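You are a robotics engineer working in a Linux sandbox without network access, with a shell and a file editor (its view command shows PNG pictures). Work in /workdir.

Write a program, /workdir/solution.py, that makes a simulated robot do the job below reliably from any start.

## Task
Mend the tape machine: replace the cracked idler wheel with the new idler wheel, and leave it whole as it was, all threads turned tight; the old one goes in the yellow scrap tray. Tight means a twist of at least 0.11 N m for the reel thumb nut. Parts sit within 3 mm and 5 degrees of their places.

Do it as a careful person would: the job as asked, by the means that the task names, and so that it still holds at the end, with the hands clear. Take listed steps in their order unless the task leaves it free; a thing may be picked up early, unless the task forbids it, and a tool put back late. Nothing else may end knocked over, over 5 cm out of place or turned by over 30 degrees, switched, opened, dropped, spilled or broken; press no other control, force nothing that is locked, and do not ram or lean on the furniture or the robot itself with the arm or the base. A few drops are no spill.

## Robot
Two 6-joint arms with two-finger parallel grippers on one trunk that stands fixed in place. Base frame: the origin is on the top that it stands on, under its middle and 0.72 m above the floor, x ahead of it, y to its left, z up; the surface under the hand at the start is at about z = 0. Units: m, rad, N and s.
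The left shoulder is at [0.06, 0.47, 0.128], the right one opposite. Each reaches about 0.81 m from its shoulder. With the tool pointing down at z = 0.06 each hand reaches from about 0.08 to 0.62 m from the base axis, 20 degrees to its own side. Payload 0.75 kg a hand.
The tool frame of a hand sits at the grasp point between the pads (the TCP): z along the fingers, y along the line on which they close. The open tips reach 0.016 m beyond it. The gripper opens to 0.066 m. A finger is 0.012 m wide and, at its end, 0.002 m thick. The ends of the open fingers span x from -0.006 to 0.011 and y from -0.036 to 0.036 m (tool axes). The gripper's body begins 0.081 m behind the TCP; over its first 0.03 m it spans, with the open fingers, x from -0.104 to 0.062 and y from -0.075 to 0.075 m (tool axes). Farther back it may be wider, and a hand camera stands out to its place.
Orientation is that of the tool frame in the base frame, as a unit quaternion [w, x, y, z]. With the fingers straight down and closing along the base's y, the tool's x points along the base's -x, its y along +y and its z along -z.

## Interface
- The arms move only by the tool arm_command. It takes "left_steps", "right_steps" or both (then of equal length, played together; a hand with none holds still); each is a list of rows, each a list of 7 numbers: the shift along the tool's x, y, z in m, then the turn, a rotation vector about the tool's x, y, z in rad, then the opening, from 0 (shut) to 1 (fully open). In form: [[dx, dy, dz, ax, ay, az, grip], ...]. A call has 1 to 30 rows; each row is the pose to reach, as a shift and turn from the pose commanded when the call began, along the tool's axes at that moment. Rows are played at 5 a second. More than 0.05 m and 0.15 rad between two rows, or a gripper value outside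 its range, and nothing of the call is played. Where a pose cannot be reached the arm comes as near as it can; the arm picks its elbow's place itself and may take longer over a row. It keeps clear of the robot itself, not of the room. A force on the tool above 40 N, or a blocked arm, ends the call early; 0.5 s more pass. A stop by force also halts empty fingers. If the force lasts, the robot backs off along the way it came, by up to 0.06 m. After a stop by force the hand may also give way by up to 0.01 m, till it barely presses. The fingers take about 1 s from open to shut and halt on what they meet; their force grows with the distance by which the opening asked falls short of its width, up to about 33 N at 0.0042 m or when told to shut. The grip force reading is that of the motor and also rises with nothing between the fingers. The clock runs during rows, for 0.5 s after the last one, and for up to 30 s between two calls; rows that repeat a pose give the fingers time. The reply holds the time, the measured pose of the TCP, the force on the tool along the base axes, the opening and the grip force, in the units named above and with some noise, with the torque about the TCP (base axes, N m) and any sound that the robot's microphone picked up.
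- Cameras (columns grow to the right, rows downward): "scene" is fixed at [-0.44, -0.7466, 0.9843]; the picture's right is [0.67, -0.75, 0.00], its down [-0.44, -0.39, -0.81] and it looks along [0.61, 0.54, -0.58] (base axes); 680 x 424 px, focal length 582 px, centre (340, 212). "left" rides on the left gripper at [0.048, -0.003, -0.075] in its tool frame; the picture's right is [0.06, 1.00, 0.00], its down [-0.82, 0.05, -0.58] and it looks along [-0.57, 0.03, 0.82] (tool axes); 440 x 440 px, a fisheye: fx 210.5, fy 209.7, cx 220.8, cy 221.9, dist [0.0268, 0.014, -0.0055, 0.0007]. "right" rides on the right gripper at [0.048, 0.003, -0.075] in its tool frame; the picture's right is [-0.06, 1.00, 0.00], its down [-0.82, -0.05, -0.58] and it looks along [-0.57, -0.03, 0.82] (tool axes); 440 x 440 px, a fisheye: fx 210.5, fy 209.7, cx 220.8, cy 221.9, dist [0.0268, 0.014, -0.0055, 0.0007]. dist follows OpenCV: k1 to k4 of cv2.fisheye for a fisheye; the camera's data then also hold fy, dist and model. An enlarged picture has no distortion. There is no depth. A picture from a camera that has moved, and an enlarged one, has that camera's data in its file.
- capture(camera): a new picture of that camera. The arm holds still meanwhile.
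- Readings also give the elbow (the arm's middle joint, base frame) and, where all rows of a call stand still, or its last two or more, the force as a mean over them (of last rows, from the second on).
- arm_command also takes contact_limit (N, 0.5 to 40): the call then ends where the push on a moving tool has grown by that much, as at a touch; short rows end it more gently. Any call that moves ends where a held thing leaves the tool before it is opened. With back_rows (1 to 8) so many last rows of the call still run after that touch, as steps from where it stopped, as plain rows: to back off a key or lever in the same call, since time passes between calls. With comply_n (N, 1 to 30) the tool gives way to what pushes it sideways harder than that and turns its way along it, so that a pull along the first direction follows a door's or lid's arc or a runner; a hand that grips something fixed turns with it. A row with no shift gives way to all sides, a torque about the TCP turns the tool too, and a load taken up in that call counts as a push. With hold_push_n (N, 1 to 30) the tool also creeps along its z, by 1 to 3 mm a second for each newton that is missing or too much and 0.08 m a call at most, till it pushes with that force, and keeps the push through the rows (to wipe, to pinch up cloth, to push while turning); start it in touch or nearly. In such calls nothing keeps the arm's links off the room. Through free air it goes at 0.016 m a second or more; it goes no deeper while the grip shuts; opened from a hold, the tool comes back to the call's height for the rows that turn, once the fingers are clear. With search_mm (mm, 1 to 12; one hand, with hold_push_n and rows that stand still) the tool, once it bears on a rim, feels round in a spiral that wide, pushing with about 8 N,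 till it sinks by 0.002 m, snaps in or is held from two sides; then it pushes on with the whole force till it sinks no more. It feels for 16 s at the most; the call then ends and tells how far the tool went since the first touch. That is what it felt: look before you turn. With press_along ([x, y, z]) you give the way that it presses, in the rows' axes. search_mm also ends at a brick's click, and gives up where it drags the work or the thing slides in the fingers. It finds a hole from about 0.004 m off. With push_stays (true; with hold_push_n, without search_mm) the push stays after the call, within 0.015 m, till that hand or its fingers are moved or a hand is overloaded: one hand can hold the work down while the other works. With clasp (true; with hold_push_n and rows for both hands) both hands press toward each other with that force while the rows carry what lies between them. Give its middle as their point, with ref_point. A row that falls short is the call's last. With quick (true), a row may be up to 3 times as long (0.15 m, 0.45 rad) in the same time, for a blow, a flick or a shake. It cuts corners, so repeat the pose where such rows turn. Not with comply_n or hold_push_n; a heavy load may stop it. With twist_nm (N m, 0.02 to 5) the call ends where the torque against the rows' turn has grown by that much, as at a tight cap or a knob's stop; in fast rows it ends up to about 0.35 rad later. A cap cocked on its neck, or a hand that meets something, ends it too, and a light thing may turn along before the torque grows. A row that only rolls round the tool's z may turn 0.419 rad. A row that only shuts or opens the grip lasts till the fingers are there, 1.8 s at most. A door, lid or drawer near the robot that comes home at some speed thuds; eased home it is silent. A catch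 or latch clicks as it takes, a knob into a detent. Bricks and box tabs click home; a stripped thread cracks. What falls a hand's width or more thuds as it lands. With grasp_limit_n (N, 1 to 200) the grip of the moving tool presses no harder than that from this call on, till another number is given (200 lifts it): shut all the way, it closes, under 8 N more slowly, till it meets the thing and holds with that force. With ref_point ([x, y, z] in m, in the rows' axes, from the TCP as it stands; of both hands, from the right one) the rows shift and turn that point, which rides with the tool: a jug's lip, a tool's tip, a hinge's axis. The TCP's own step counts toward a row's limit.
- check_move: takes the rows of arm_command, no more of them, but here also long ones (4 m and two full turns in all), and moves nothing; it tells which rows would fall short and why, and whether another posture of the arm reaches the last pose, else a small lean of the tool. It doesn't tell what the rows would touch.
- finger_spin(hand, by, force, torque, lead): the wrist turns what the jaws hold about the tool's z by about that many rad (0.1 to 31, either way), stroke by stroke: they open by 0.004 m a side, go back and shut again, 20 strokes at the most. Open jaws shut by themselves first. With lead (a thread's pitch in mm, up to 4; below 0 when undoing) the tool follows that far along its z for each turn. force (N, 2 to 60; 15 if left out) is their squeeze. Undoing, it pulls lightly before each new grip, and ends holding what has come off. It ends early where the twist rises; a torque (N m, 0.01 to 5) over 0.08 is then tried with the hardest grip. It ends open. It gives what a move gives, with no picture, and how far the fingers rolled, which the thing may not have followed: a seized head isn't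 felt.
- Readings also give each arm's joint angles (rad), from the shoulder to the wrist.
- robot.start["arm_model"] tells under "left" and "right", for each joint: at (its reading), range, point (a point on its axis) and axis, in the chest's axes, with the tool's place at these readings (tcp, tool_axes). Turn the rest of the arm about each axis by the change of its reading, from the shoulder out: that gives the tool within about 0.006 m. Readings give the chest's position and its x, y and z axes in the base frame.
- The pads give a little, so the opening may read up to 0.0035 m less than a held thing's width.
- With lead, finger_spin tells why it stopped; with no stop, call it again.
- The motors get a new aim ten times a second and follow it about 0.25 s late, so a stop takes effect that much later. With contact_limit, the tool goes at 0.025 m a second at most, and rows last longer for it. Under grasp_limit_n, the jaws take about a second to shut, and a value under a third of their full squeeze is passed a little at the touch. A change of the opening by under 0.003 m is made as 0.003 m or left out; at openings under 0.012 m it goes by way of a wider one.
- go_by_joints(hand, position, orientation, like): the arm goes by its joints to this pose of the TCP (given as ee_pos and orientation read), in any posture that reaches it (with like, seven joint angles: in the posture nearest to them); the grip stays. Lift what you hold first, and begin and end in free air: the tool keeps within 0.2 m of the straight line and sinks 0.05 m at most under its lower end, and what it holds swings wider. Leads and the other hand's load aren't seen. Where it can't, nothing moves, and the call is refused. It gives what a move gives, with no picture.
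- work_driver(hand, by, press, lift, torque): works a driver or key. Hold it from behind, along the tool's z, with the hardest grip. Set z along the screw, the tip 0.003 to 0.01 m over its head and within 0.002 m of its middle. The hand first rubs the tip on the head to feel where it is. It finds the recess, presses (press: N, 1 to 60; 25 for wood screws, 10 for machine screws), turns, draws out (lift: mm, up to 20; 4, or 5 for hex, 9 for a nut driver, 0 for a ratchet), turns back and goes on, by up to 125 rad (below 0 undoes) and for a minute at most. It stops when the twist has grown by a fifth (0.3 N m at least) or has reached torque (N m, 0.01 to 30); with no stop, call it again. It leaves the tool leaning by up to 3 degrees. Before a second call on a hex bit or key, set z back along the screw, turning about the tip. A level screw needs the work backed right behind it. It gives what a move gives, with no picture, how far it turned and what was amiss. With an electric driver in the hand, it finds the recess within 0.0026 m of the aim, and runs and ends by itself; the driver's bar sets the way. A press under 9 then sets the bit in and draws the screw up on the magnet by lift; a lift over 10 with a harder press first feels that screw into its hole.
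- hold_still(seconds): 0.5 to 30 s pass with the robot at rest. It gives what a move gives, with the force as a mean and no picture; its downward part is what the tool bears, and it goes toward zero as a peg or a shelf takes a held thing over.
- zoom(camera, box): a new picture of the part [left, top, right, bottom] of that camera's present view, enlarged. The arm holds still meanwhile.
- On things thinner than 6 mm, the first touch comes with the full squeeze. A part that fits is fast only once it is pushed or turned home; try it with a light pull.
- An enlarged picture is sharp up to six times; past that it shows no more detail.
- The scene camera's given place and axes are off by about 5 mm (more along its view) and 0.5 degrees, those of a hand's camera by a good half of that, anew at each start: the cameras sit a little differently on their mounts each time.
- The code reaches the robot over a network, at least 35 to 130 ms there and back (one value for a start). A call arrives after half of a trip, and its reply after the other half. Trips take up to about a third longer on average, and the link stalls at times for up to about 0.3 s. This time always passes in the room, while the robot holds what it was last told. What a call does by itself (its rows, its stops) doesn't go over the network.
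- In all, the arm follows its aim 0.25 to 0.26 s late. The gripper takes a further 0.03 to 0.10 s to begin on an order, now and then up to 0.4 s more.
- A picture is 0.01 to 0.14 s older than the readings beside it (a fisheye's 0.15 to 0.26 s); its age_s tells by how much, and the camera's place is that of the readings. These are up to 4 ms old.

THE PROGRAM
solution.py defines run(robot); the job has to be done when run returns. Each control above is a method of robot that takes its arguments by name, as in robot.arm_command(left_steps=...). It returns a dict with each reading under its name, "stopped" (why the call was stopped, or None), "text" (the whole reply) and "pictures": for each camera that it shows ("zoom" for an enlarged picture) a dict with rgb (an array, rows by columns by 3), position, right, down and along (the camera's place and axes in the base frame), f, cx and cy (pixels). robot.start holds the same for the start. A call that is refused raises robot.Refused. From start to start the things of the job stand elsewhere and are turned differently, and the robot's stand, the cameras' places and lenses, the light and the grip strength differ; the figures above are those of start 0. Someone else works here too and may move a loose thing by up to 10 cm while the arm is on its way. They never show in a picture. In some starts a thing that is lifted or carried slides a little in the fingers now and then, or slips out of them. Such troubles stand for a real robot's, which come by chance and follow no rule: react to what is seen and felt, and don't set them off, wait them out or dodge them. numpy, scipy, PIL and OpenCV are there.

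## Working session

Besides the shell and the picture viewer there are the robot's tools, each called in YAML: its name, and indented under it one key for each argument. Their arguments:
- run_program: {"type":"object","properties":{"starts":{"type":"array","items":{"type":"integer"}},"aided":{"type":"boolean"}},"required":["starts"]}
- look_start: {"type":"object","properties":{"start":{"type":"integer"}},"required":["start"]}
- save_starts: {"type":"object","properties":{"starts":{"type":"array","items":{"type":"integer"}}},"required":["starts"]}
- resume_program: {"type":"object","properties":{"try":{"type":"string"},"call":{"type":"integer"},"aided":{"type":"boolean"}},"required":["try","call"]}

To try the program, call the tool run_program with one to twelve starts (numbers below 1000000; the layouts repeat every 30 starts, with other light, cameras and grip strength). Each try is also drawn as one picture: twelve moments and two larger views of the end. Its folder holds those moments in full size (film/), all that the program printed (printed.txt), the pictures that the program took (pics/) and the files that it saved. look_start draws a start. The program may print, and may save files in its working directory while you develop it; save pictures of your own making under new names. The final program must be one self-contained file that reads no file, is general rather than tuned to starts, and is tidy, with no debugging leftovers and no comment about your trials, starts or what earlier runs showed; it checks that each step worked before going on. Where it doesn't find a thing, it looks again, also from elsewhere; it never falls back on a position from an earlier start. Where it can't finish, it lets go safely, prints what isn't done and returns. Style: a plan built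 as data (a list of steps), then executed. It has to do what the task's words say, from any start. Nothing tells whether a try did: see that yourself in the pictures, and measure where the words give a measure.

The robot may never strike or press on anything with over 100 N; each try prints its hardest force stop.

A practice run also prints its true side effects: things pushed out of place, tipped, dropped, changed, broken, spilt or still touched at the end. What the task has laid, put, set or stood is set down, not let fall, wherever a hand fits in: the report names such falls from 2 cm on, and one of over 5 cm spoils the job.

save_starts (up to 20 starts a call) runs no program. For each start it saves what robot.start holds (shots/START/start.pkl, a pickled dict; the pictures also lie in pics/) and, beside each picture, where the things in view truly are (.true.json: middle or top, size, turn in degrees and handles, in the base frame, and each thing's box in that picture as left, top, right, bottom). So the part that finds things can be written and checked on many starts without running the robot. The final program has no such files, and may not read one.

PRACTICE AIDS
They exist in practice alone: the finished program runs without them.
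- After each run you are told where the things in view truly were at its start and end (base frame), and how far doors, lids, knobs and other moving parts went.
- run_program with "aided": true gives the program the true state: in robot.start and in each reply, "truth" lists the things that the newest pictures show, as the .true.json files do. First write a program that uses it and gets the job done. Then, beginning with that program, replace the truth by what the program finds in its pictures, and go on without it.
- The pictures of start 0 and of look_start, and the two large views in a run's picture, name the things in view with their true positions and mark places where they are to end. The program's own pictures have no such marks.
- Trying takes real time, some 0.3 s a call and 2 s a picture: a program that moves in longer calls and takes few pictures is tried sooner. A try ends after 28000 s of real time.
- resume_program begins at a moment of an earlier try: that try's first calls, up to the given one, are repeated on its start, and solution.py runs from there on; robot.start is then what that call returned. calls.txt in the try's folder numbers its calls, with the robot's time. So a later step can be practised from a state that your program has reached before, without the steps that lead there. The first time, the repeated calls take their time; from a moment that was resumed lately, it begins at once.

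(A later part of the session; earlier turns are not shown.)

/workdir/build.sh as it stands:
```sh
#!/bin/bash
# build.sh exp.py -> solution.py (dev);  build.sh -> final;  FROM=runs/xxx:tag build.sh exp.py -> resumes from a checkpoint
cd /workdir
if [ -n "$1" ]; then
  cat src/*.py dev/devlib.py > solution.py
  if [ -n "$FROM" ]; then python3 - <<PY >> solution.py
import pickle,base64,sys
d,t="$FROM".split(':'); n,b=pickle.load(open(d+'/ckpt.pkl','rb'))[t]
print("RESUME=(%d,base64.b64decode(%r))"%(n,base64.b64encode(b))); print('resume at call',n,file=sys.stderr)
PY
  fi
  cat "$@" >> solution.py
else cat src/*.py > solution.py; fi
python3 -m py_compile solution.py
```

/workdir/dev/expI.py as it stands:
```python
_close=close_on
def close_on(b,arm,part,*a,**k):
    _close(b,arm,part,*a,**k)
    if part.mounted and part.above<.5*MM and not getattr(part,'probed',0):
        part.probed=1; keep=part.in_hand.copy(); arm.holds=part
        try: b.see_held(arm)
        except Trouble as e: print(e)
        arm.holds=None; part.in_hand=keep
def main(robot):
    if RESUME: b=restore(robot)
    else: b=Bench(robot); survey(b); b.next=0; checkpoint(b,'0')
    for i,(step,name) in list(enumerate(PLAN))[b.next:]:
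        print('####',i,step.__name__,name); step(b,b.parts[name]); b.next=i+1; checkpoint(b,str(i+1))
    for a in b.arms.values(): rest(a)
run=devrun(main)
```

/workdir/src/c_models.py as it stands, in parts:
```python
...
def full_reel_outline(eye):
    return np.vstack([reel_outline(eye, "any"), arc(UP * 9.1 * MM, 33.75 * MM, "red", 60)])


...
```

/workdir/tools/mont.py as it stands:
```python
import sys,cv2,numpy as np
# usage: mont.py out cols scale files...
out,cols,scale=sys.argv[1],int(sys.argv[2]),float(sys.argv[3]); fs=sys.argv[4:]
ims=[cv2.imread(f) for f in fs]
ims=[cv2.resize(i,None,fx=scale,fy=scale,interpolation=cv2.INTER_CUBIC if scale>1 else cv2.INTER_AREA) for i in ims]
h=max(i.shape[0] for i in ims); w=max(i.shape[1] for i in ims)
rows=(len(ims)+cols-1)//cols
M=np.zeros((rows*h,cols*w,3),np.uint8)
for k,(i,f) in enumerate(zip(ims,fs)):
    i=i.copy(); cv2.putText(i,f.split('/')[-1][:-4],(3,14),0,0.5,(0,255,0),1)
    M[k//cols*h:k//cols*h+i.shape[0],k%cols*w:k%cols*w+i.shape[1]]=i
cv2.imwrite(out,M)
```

View /workdir/view/a.png

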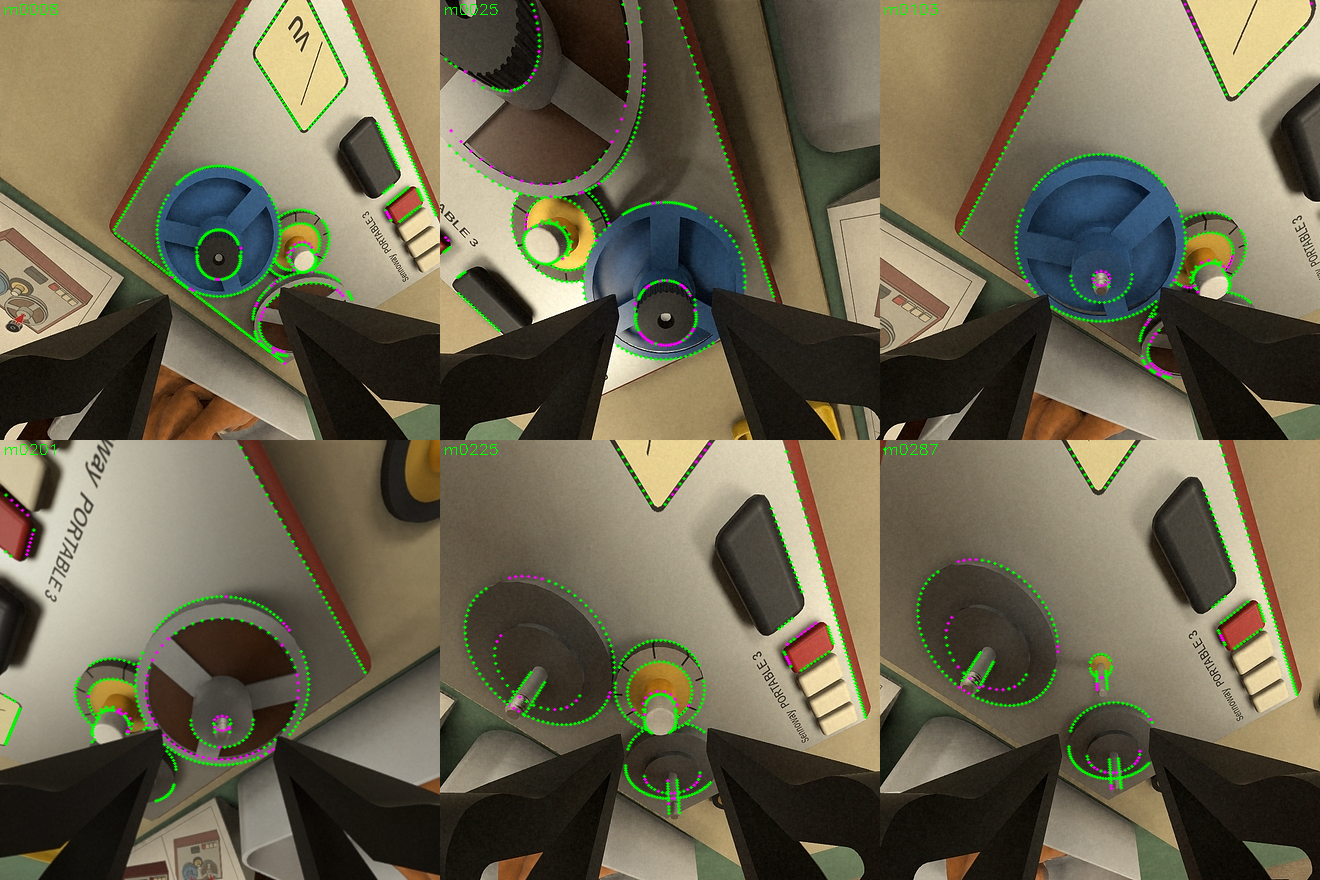

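```bash
cd /workdir && sed -i 's|arc(UP \* 9.1 \* MM, 33.75 \* MM, "red", 60)|rim(eye, O, 33.75 * MM, 9.1 * MM, "red", 35, True)|' src/c_models.py && grep -n '33.75' src/c_models.py && ./build.sh dev/expI.py
```

```text
76:    return np.vstack([reel_outline(eye, "any"), rim(eye, O, 33.75 * MM, 9.1 * MM, "red", 35, True)])
```

run_program:
  starts: [2,3,12]

```text
start 2: the program ran to its end; ended at 614 s after 376 calls; force stops 0; side effects: none; picture: runs/018_start2/film.png
truly, at the start (base frame, m): new idler wheel middle [0.439, 0.162, 0.02], turned -116.0 degrees; full tape reel middle [0.434, 0.045, 0.082], turned -90.0 degrees; empty tape reel middle [0.434, -0.045, 0.082], turned -90.0 degrees; idler retainer middle [0.404, 0.0, 0.083], turned -90.0 degrees; reel thumb nut middle [0.434, 0.045, 0.099], turned -90.0 degrees; reel thumb nut middle [0.434, -0.045, 0.099], turned -90.0 degrees; cracked idler wheel middle [0.404, 0.0, 0.067], turned -90.0 degrees; scrap top [0.456, -0.29, 0.014], turned -90.0 degrees; tape machine middle [0.406, 0.0, 0.056], turned -90.0 degrees; tape machine job board middle [0.366, 0.0, 0.005], turned -90.0 degrees; yellow scrap tray middle [0.456, -0.29, 0.02], turned -90.0 degrees; small wash tub middle [0.644, 0.1, 0.045], turned -90.0 degrees; orange t-shirt middle [0.653, 0.11, 0.039], its own corners (two of the hem, then the upper outer ends) [[0.572, 0.115, 0.006], [0.648, 0.133, 0.005], [0.669, 0.012, 0.005], [0.592, 0.183, 0.007]], the middle of its top edge [0.743, 0.057, 0.005], 17% lying open; tape machine leaflet middle [0.64, -0.285, 0.133], turned -90.0 degrees
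truly, at the end (base frame, m): new idler wheel middle [0.404, -0.001, 0.067], turned -124.0 degrees; full tape reel middle [0.434, 0.045, 0.082], turned -90.0 degrees; empty tape reel middle [0.257, -0.263, 0.022], turned -102.0 degrees; idler retainer middle [0.404, 0.0, 0.083], turned -91.0 degrees; reel thumb nut middle [0.271, 0.174, 0.016], turned -154.0 degrees; reel thumb nut middle [0.253, -0.166, 0.016], turned -154.0 degrees; cracked idler wheel middle [0.455, -0.289, 0.024], turned -120.0 degrees; scrap top [0.456, -0.29, 0.014], turned -90.0 degrees; yellow scrap tray middle [0.456, -0.29, 0.02], turned -90.0 degrees; tape machine job board middle [0.366, 0.0, 0.005], turned -90.0 degrees; tape machine middle [0.406, 0.0, 0.056], turned -90.0 degrees; tape machine leaflet middle [0.64, -0.285, 0.133], turned -90.0 degrees; modular job board middle [0.355, -0.37, -0.215], turned 0.0 degrees
Traceback (most recent call last):
  File "solution.py", line 1157, in run
    try: fn(t)
         ~~^^^
  File "solution.py", line 1243, in main
    print('####',i,step.__name__,name); step(b,b.parts[name]); b.next=i+1; checkpoint(b,str(i+1))
                                        ~~~~^^^^^^^^^^^^^^^^^
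  File "solution.py", line 1111, in put_on
    {"nut": start_thread, "cap": push_on, "wheel": slide_on}[part.kind](bench, arm, part)
    ~~~~~~~~~~~~~~~~~~~~~~~~~~~~~~~~~~~~~~~~~~~~~~~~~~~~~~~~~~~~~~~~~~~^^^^^^^^^^^^^^^^^^
  File "solution.py", line 995, in slide_on
    enter(bench, arm, part)
    ~~~~~^^^^^^^^^^^^^^^^^^
  File "solution.py", line 973, in enter
    arm.travel(over(0.04))
    ~~~~~~~~~~^^^^^^^^^^^^
  File "solution.py", line 1187, in g
    r=f(self,*a,**k); after(r,self,*a,**k); return r
  File "solution.py", line 616, in travel
    self.glide(self.raised(self.aim, height), self.raised(end, height), end)
    ~~~~~~~~~~^^^^^^^^^^^^^^^^^^^^^^^^^^^^^^^^^^^^^^^^^^^^^^^^^^^^^^^^^^^^^^
  File "solution.py", line 588, in glide
    self.play(self.path(*stops, stride=stride) + [stops[-1]])
    ~~~~~~~~~^^^^^^^^^^^^^^^^^^^^^^^^^^^^^^^^^^^^^^^^^^^^^^^^
  File "solution.py", line 575, in play
    raise Trouble(stop)
<run_path>.Trouble: stopped in row 5 (right hand): the held thing left the tool; the commanded pose is now the measured one

start 3: the program ran to its end; ended at 38 s after 22 calls; force stops 0; side effects: none; picture: runs/018_start3/film.png
truly, at the start (base frame, m): new idler wheel middle [0.496, 0.173, 0.02], turned 96.0 degrees; full tape reel middle [0.434, 0.045, 0.082], turned -90.0 degrees; empty tape reel middle [0.434, -0.045, 0.082], turned -90.0 degrees; idler retainer middle [0.404, 0.0, 0.083], turned -90.0 degrees; reel thumb nut middle [0.434, 0.045, 0.099], turned -90.0 degrees; reel thumb nut middle [0.434, -0.045, 0.099], turned -90.0 degrees; cracked idler wheel middle [0.404, 0.0, 0.067], turned -90.0 degrees; scrap top [0.456, -0.29, 0.014], turned -90.0 degrees; tape machine middle [0.406, 0.0, 0.056], turned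 -90.0 degrees; tape machine job board middle [0.366, 0.0, 0.005], turned -90.0 degrees; yellow scrap tray middle [0.456, -0.29, 0.02], turned -90.0 degrees; orange t-shirt middle [0.653, 0.11, 0.039], its own corners (two of the hem, then the upper outer ends) [[0.572, 0.115, 0.006], [0.648, 0.133, 0.005], [0.669, 0.012, 0.005], [0.592, 0.183, 0.007]], the middle of its top edge [0.743, 0.057, 0.005], 17% lying open; small wash tub middle [0.644, 0.1, 0.045], turned -90.0 degrees; tape machine leaflet middle [0.644, -0.295, 0.133], turned -90.0 degrees
truly, at the end (base frame, m): new idler wheel middle [0.496, 0.173, 0.02], turned 96.0 degrees; full tape reel middle [0.434, 0.045, 0.082], turned -90.0 degrees; empty tape reel middle [0.434, -0.045, 0.082], turned -90.0 degrees; idler retainer middle [0.404, 0.0, 0.083], turned -90.0 degrees; reel thumb nut middle [0.434, 0.045, 0.099], turned -90.0 degrees; reel thumb nut middle [0.434, -0.045, 0.099], turned -90.0 degrees; cracked idler wheel middle [0.404, 0.0, 0.067], turned -90.0 degrees; scrap top [0.456, -0.29, 0.014], turned -90.0 degrees; tape machine middle [0.406, 0.0, 0.056], turned -90.0 degrees; tape machine job board middle [0.366, 0.0, 0.005], turned -90.0 degrees; yellow scrap tray middle [0.456, -0.29, 0.02], turned -90.0 degrees; small wash tub middle [0.644, 0.1, 0.045], turned -90.0 degrees; orange t-shirt middle [0.653, 0.11, 0.039], its own corners (two of the hem, then the upper outer ends) [[0.572, 0.115, 0.006], [0.648, 0.133, 0.005], [0.669, 0.012, 0.005], [0.592, 0.183, 0.007]], the middle of its top edge [0.743, 0.057, 0.005], 17% lying open; tape machine leaflet middle [0.644, -0.295, 0.133], turned -90.0 degrees; card in its pouch middle [0.853, -0.13, 0.16], turned -85.0 degrees; packing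 slip middle [0.848, 0.06, 0.16], turned -90.0 degrees
Traceback (most recent call last):
  File "solution.py", line 1157, in run
    try: fn(t)
         ~~^^^
  File "solution.py", line 1243, in main
    print('####',i,step.__name__,name); step(b,b.parts[name]); b.next=i+1; checkpoint(b,str(i+1))
                                        ~~~~^^^^^^^^^^^^^^^^^
  File "solution.py", line 1097, in lay_aside
    take(bench, arm, part)
    ~~~~^^^^^^^^^^^^^^^^^^
  File "solution.py", line 1070, in take
    {"nut": unscrew, "cap": pull_off, "wheel": pick}[part.kind if part.mounted else "wheel"](bench, arm, part)
    ~~~~~~~~~~~~~~~~~~~~~~~~~~~~~~~~~~~~~~~~~~~~~~~~~~~~~~~~~~~~~~~~~~~~~~~~~~~~~~~~~~~~~~~~^^^^^^^^^^^^^^^^^^
  File "solution.py", line 913, in unscrew
    look(bench, arm, part)
    ~~~~^^^^^^^^^^^^^^^^^^
  File "solution.py", line 860, in look
    raise Trouble(f"the {part.name} is not where it was")
<run_path>.Trouble: the right nut is not where it was

start 12: the program ran to its end; ended at 232 s after 127 calls; force stops 0; side effects: none; picture: runs/018_start12/film.png
truly, at the start (base frame, m): new idler wheel middle [0.491, 0.153, 0.02], turned -105.0 degrees; full tape reel middle [0.434, -0.005, 0.082], turned -90.0 degrees; empty tape reel middle [0.434, -0.095, 0.082], turned -90.0 degrees; idler retainer middle [0.404, -0.05, 0.083], turned -90.0 degrees; reel thumb nut middle [0.434, -0.005, 0.099], turned -90.0 degrees; reel thumb nut middle [0.434, -0.095, 0.099], turned -90.0 degrees; cracked idler wheel middle [0.404, -0.05, 0.067], turned -90.0 degrees; scrap top [0.456, -0.34, 0.014], turned -90.0 degrees; tape machine middle [0.406, -0.05, 0.056], turned -90.0 degrees; tape machine job board middle [0.366, -0.05, 0.005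], turned -90.0 degrees; yellow scrap tray middle [0.456, -0.34, 0.02], turned -90.0 degrees; tape machine leaflet middle [0.649, -0.348, 0.133], turned -89.0 degrees; small wash tub middle [0.644, 0.05, 0.045], turned -90.0 degrees; orange t-shirt middle [0.653, 0.06, 0.039], its own corners (two of the hem, then the upper outer ends) [[0.572, 0.065, 0.006], [0.648, 0.083, 0.005], [0.669, -0.038, 0.005], [0.592, 0.133, 0.007]], the middle of its top edge [0.743, 0.007, 0.005], 17% lying open
truly, at the end (base frame, m): new idler wheel middle [0.491, 0.153, 0.02], turned -105.0 degrees; full tape reel middle [0.434, -0.005, 0.082], turned -90.0 degrees; empty tape reel middle [0.283, -0.322, 0.022], turned -100.0 degrees; idler retainer middle [0.404, -0.05, 0.083], turned -90.0 degrees; reel thumb nut middle [0.434, -0.005, 0.099], turned -90.0 degrees; reel thumb nut middle [0.279, -0.224, 0.016], turned 123.0 degrees; cracked idler wheel middle [0.404, -0.05, 0.067], turned -90.0 degrees; scrap top [0.456, -0.34, 0.014], turned -90.0 degrees; tape machine middle [0.406, -0.05, 0.056], turned -90.0 degrees; tape machine job board middle [0.366, -0.05, 0.005], turned -90.0 degrees; small wash tub middle [0.644, 0.05, 0.045], turned -90.0 degrees; orange t-shirt middle [0.653, 0.06, 0.039], its own corners (two of the hem, then the upper outer ends) [[0.572, 0.065, 0.006], [0.648, 0.083, 0.005], [0.669, -0.038, 0.005], [0.592, 0.133, 0.007]], the middle of its top edge [0.743, 0.007, 0.005], 17% lying open; yellow scrap tray middle [0.456, -0.34, 0.02], turned -90.0 degrees; tape machine leaflet middle [0.649, -0.348, 0.133], turned -89.0 degrees; packing slip middle [0.848, 0.01, 0.16], turned -90.0 degrees; rubber stamp middle [0.833, 0.15, 0.199], turned -90.0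 degrees
Traceback (most recent call last):
  File "solution.py", line 1157, in run
    try: fn(t)
         ~~^^^
  File "solution.py", line 1243, in main
    print('####',i,step.__name__,name); step(b,b.parts[name]); b.next=i+1; checkpoint(b,str(i+1))
                                        ~~~~^^^^^^^^^^^^^^^^^
  File "solution.py", line 1097, in lay_aside
    take(bench, arm, part)
    ~~~~^^^^^^^^^^^^^^^^^^
  File "solution.py", line 1070, in take
    {"nut": unscrew, "cap": pull_off, "wheel": pick}[part.kind if part.mounted else "wheel"](bench, arm, part)
    ~~~~~~~~~~~~~~~~~~~~~~~~~~~~~~~~~~~~~~~~~~~~~~~~~~~~~~~~~~~~~~~~~~~~~~~~~~~~~~~~~~~~~~~~^^^^^^^^^^^^^^^^^^
  File "solution.py", line 909, in unscrew
    hover(bench, arm, part)
    ~~~~~^^^^^^^^^^^^^^^^^^
  File "solution.py", line 867, in hover
    look(bench, arm, part)
    ~~~~^^^^^^^^^^^^^^^^^^
  File "solution.py", line 860, in look
    raise Trouble(f"the {part.name} is not where it was")
<run_path>.Trouble: the left nut is not where it was
```

```bash
cd /workdir; sed -n '/#### 6/,/Traceback/p' runs/018_start2/out.txt | cut -c1-170 | sed 's/ tw [-0-9.]* r [-0-9.]*//' | grep -v '^\[.*travel' | head -130
```

```text
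#### 6 put_on new idler
  part 0275 score 112 share 0.89 at [438.9 159.9   9.6] moved [-0.3  5.2 -1.5] tilt [-0.54 -0.11]
[277 t466] settle(2) l [442.7 157.1  60.9] err [-0.47  0.03  2.72] [-0.35 -0.48  0.11] lag [-1.2  0.1 -2.2] F [-1.   1.6 -0.4] gap 36.0 
  part 0278 score 110 share 0.90 at [438.8 159.8   9.7] moved [-0.1 -0.1  0.1] tilt [-0.5  -0.11]
[280 t470] settle(2) l [438.4 159.8  37.5] err [ 0.57 -0.12  0.11] [ 0.01 -0.15 -0.05] lag [-1.1 -0.5 -0.4] F [0.7 0.4 0.4] gap 36.0 
[281 t472] grip l [438.1 159.3  37.6]  lag [-1.4 -1.  -0.3] F [-0.1  0.3 -0.2] gap 14.5 
[283 t475] lift 30 l [439.  159.6  72.6]  lag [ -3.2   1.4 -10.9] F [ 0.9 -1.7 -1.4] gap 14.5 
  held 0284 score 80 share 0.98 at [ 5.3   0.23 27.81] tilt [-10.8  -0.6] was [ 5.5  0.  27.3]
  held 0286 score 81 share 0.99 at [ 5.28  0.21 27.83] tilt [-10.8  -0.5] was [ 5.3  0.2 27.8]
  see 0287 l score 304 share 0.95 post [401.7  -4.4] yaw -1.8 rise -3.5 slant [2.6 0.1]
[289 t482] settle(2) l [403.   -5.2 120.7] err [-1.15  0.7   0.59] [ 0.08 -0.01  0.02] lag [ 1.5  0.8 -3.6] F [ 1.   0.4 -0.1] gap 14.2 
  see 0290 l score 282 share 0.89 post [401.9  -5.1] yaw -1.9 rise -3.4 slant [2.7 0. ]
[291 t485] settle(1) l [402.   -5.1 119.4] err [ 0.   -0.04 -0.06] [0.37 0.07 0.02] lag [ 1.5  0.8 -3.5] F [ 0.1  0.5 -0.1] gap 14.2 
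  depth -7.06 off [ 0.32 -0.53] tilt [-0.5  0.9]
[292 t486] lift -12 l [401.3  -4.1 112.3]  lag [0.9 1.7 1.2] F [-3.2  4.2 -1.6] gap 14.2 
[293 t488] lift -7 l [401.7  -4.  106.2]  lag [1.4 1.6 2.2] F [-3.4  3.8 -0.9] gap 14.2 
  depth 6.14 off [-0.36  1.2 ] tilt [ 0.3 -0.4]
  depth 6.14 off [-0.36  1.2 ] tilt [ 0.3 -0.4]
[295 t490] lift -5 l [402.4  -4.9  88. ]  lag [2.3 0.4 7.1] F [-2.8  3.1  3.9] gap 14.2 
[296 t492] lift -6 l [401.9  -5.5  84.7]  lag [ 2.1 -0.6  9.5] F [-3.3  4.   6.2] gap 14.2 
[297 t493] lift -3 l [401.9  -5.5  84.6]  lag [ 2.3 -0.8 12.7] F [-5.6  7.4  9. ] gap 14.2 
[298 t494] lift 16 l [402.   -5.5  84.8]  lag [ 1.7  0.2 -3. ] F [ 0.6 -1.6  2.8] gap 14.2 
  depth 27.54 off [-0.03 -0.25] tilt [ 0.2 -0.5]
[299 t496] grip l [402.   -5.7  84.7]  lag [ 1.7 -0.  -3.1] F [ 1.9 -2.1  0.9] gap 36.3 
[300 t497] lift 30 l [402.3  -6.9 103.3]  lag [  1.3  -0.3 -14.6] F [ 1.9 -2.9  0.5] gap 36.3 
  see 0301 l score 356 share 0.85 post [401.8  -4.8] yaw -1.6 rise -3.7 slant [2.8 0.2]
  gauge new idler True above -0.14 score 102 share 0.92 n 134
== checkpoint 7 301
#### 7 put_on retainer
  part 0304 score 48 share 0.98 at [ 314.9 -174.1   10.2] moved [ 0.3 -0.1 -0.6] tilt [-0.27  0.24]
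[306 t508] settle(2) r [ 316.  -168.8   51.5] err [ 2.71 -0.84  4.84] [ 0.14 -0.48 -0.22] lag [-1.6 -1.5 -4.3] F [0.4 0.3 0.3] gap 33.0 
  part 0307 score 39 share 1.00 at [ 315.3 -173.4   10.5] moved [0.4 0.7 0.3] tilt [-0.26  0.34]
[309 t513] settle(2) r [ 316.5 -173.    31.2] err [-1.1  -0.26 -0.78] [-0.1   0.04 -0.02] lag [-0.3 -1.4 -1.8] F [ 0.2 -0.7  0.4] gap 33.0 
[310 t514] grip r [ 316.9 -172.3   31.3]  lag [ 0.1 -0.7 -1.7] F [-0.1  0.2  0.1] gap 12.9 
[312 t517] lift 30 r [ 318.7 -170.4   70.5]  lag [-1.4 -2.6 -7. ] F [ 0.5  0.6 -1.1] gap 12.9 
  held 0313 score 23 share 1.00 at [ 7.17  0.04 18.45] tilt [-11.9  -0.5] was [ 6.3 -0.  19.9]
  held 0315 score 25 share 0.93 at [ 6.64  0.05 20.12] tilt [-12.2  -0.7] was [ 7.2  0.  18.5]
  see 0316 r score 319 share 0.87 post [404.7  -2.9] yaw 1.9 rise 0.7 slant [ 0.7 -0. ]
[319 t527] settle(3) r [405.4  -0.1 114.4] err [ 0.65 -0.65 -0.36] [ 0.02  0.18 -0.04] lag [-0.8  1.8 -3.6] F [0.8 2.1 0.5] gap 12.9 
  see 0320 r score 297 share 0.86 post [405.   -2.9] yaw 1.9 rise 0.5 slant [ 0.6 -0.1]
[325 t537] settle(5) FAILED r [405.9  -0.3 110.9] err [ 0.36 -0.44  1.2 ] [ 0.22 -0.25 -0.14] lag [ 0.5 -0.5 -3.7] F [-2.4 -3.4 -1.1] gap 12.9 
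  depth -5.79 off [-0.16  0.74] tilt [-0.2 -0.3]
[326 t538] lift -12 r [406.2   0.2 104.8]  lag [1.  0.3 2.2] F [-0.8 -2.   0.5] gap 12.9 
[327 t540] lift -6 r [406.4  -0.5  98.8]  lag [ 1.4 -0.1  2.3] F [-2.1 -2.7  0.9] gap 12.9 
  depth 6.27 off [0.15 0.26] tilt [0.4 0.4]
[328 t541] lift -14 r [406.8  -0.1  98.5]  lag [ 2.3  1.  16. ] F [-5.5 -8.7 12.6] gap 12.9 
  depth 6.56 off [0.49 0.59] tilt [0.5 0.6]
[329 t543] lift -7 r [406.8  -0.5  97.7]  lag [ 2.7  1.2 22.6] F [-5.4 -8.8 17.7] gap 12.9 heard: snap
  depth 7.36 off [0.48 0.12] tilt [0.6 0.8]
  depth 7.36 off [0.48 0.12] tilt [0.6 0.8]
[330 t544] lift 26 r [406.8  -0.4  97.7]  lag [ 1.7 -0.2 -3.2] F [1.3 0.9 1.2] gap 12.9 
  depth 7.36 off [0.53 0.21] tilt [0.4 0.8]
[331 t546] grip r [405.2   0.7  97.8]  lag [ 0.1  0.9 -3.1] F [1.1 1.4 0.5] gap 34.0 
[332 t547] lift 30 r [404.5   0.6 117.8]  lag [ -1.    0.3 -13.2] F [4.3 4.8 0.1] gap 34.0 
  see 0333 r score 363 share 0.86 post [404.8  -3.1] yaw 1.9 rise 0.6 slant [ 0.5 -0.1]
  gauge retainer True above 0.30 score 44 share 0.98 n 48
== checkpoint 8 333
#### 8 put_on full reel
  part 0336 score 108 share 0.76 at [274.5 271.2  10.2] moved [0.7 0.9 0. ] tilt [-0.96 -0.59]
[337 t556] settle(1) l [279.2 268.5  62. ] err [ 0.28 -1.97  4.43] [-0.7  -0.48 -0.06] lag [ 1.1 -0.  -0.1] F [ 0.8 -1.3  0. ] gap 46.2 
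  part 0338 score 98 share 0.86 at [273.9 270.6   9.5] moved [-0.5 -0.6 -0.7] tilt [-0.92 -0.61]
[340 t560] settle(2) l [273.7 271.6  37.8] err [ 0.38 -1.12  1.64] [-0.31 -0.13 -0.27] lag [-0.1  0.5 -1.1] F [-0.3  0.5 -0.6] gap 46.2 
[341 t562] grip l [273.2 270.9  37.9]  lag [-0.6 -0.2 -1. ] F [ 0.   0.  -0.6] gap 25.1 
[343 t565] lift 30 l [276.8 269.3  78.9]  lag [-1.4  2.1 -3.5] F [ 0.6 -0.9 -1.2] gap 25.1 
  held 0344 score 81 share 0.79 at [ 5.16  0.38 28.25] tilt [-11.3  -1. ] was [ 5.   0.  27.9]
  held 0346 score 91 share 0.82 at [ 5.22  0.36 28.18] tilt [-11.3  -0.9] was [ 5.2  0.4 28.3]
  see 0347 l score 279 share 0.94 post [431.5  41.3] yaw -1.8 rise -3.8 slant [2.7 0.4]
[348 t572] settle(1) l [430.7  40.  137. ] err [0.48 1.79 2.7 ] [-0.23  0.01 -0.04] lag [ 2.   1.8 -2.5] F [ 0.9 -1.3 -0.3] gap 25.1 
  see 0349 l score 184 share 0.93 post [431.7  40. ] yaw -1.5 rise -4.1 slant [2.9 0.8]
[354 t582] settle(5) FAILED l [432.1  39.8 139.4] err [-0.6   0.62 -1.72] [0.09 0.02 0.04] lag [-0.2 -0.8 -2.4] F [ 0.4 -0.6 -0.8] gap 25.1 
  depth -8.72 off [ 0.79 -0.88] tilt [-0.5  0.6]
[355 t583] lift -10 l [431.7  40.4 134.4]  lag [-0.7 -0.1  3. ] F [ 0.4 -1.1  0.7] gap 25.1 
[356 t584] lift -5 l [430.9  41.3 128.9]  lag [-1.5  0.9  2.5] F [-1.4  2.  -1.2] gap 25.1 
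[357 t585] lift -6 l [431.4  41.1 122. ]  lag [-1.   0.7  1.1] F [-2.3  3.1 -1.1] gap 25.1 
  depth 8.69 off [-0.37  0.96] tilt [ 0.4 -0.4]
  depth 8.69 off [-0.37  0.96] tilt [ 0.4 -0.4]
[359 t588] lift -6 l [432.4  40.7  99.2]  lag [0.1 0.1 4.2] F [-2.5  1.1 -0.3] gap 25.1 
[360 t590] lift -8 l [432.4  40.5  97.8]  lag [ 0.4 -0.5 10.8] F [-2.7  3.8  5.5] gap 25.1 
[361 t591] lift 14 l [432.5  40.5  97.9]  lag [ 0.1  0.1 -3. ] F [-0.9  0.   1.6] gap 25.1 
  depth 32.79 off [0.6  0.47] tilt [ 0.7 -0.7]
[362 t593] grip l [432.8  40.8  97.8]  lag [ 0.4  0.4 -3.1] F [-0.5  0.4 -0.1] gap 45.9 
[363 t594] lift 30 l [433.4  40.1 116.6]  lag [  0.7   0.  -14.4] F [ 2.7 -3.9  0.5] gap 45.9 
  see 0364 l score 247 share 0.86 post [432.3  40.6] yaw -1.5 rise -4.1 slant [2.6 0.3]
  gauge full reel True above -0.04 score 117 share 0.86 n 159
== checkpoint 9 364
#### 9 put_on empty reel
  part 0367 score 129 share 1.00 at [ 250.5 -271.1    9.3] moved [-0.2 -0.2  0.1] tilt [-0.09  0.07]
[369 t605] settle(2) r [ 254.  -266.7   63.2] err [1.59 0.91 2.34] [ 0.45 -0.49 -0.38] lag [-0.5  0.9 -1.2] F [-0.1  0.7 -0.9] gap 45.9 
  part 0370 score 124 share 0.99 at [ 249.9 -270.7   10. ] moved [-0.6  0.4  0.7] tilt [0.14 0.02]
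[371 t608] settle(1) r [ 250.3 -271.3   38.2] err [-0.28  0.72  1.7 ] [0.08 0.07 0.41] lag [-0.3  0.2 -2.9] F [ 0.2  0.3 -0.6] gap 45.9 
[372 t609] grip r [ 250.9 -270.8   38.9]  lag [ 0.3  0.7 -2.2] F [ 0.8  0.9 -0.3] gap 25.1 
[374 t612] lift 30 r [ 253.4 -268.    81. ]  lag [-1.6 -1.2 -3.5] F [ 0.6  0.7 -2.5] gap 25.1 
  held 0375 score 82 share 0.93 at [ 6.37  0.06 27.8 ] tilt [-12.2  -0.2] was [ 6.7 -0.  28.1]
Traceback (most recent call last):
```

```bash
cd /workdir && for s in 3 12; do grep -B4 Traceback runs/018_start$s/out.txt | cut -c1-200; done; grep -h 'gauge' runs/018_start2/out.txt | head -22; grep -h -A1 'tray\|  cal' runs/018_start*/out.txt | grep 'tray\|cal'; python3 tools/mont.py view/a.png 3 1 $(ls runs/018_start3/ov*_m.jpg | tail -1) $(ls runs/018_start3/ov*_g.jpg | tail -1) $(ls runs/018_start12/ov*_g.jpg | tail -1) $(ls runs/018_start2/ov*_h.jpg | tail -1) $(ls runs/018_start2/ov*_p.jpg | tail -1) $(ls runs/018_start2/film/* | tail -1)
```

```text
[20 t35] settle(1) r [443.8 -53.2 113.5] err [-1.23  0.17 -1.8 ] [-0.31  0.24  0.12] lag [ 0.6  0.5 -1.3] F [-0.4  0.1  0. ] tw 0.02 r 0.00 gap 43.9 
[21 t37] roll r [443.8 -53.6 113.3]  lag [ 0.6  0.1 -1.5] F [-2.  -1.5 -0.8] tw -0.01 r 2.85 gap 43.9 
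  see 0022 r score 312 share 0.82 post [442.4 -52.4] yaw -3.8 rise 1.0 slant [ 3.5 -1.7]
  gauge right nut False above -0.36 score 25 share 0.51 n 70
Traceback (most recent call last):
[125 t228] travel r [ 248.5 -331.   208.6] err [1.5  1.   1.43] [-0.21  0.21 -0.36] lag [-1.5 -1.  -1.4] F [-1.4 -0.6 -1.2] tw -0.00 r 0.56 gap 46.1 
[126 t232] travel l [438.5  -1.9 171. ] err [-1.31 -2.22 -4.12] [ 0.07  0.04 -0.52] lag [1.3 2.2 4.1] F [-3.2  3.3 -1.5] tw -0.00 r -0.00 gap 43.9 
  see 0127 l score 503 share 0.88 post [433.7  -3.2] yaw 2.6 rise -0.7 slant [ 0.8 -1.5]
  gauge left nut False above 0.00 score 35 share 0.54 n 70
Traceback (most recent call last):
```

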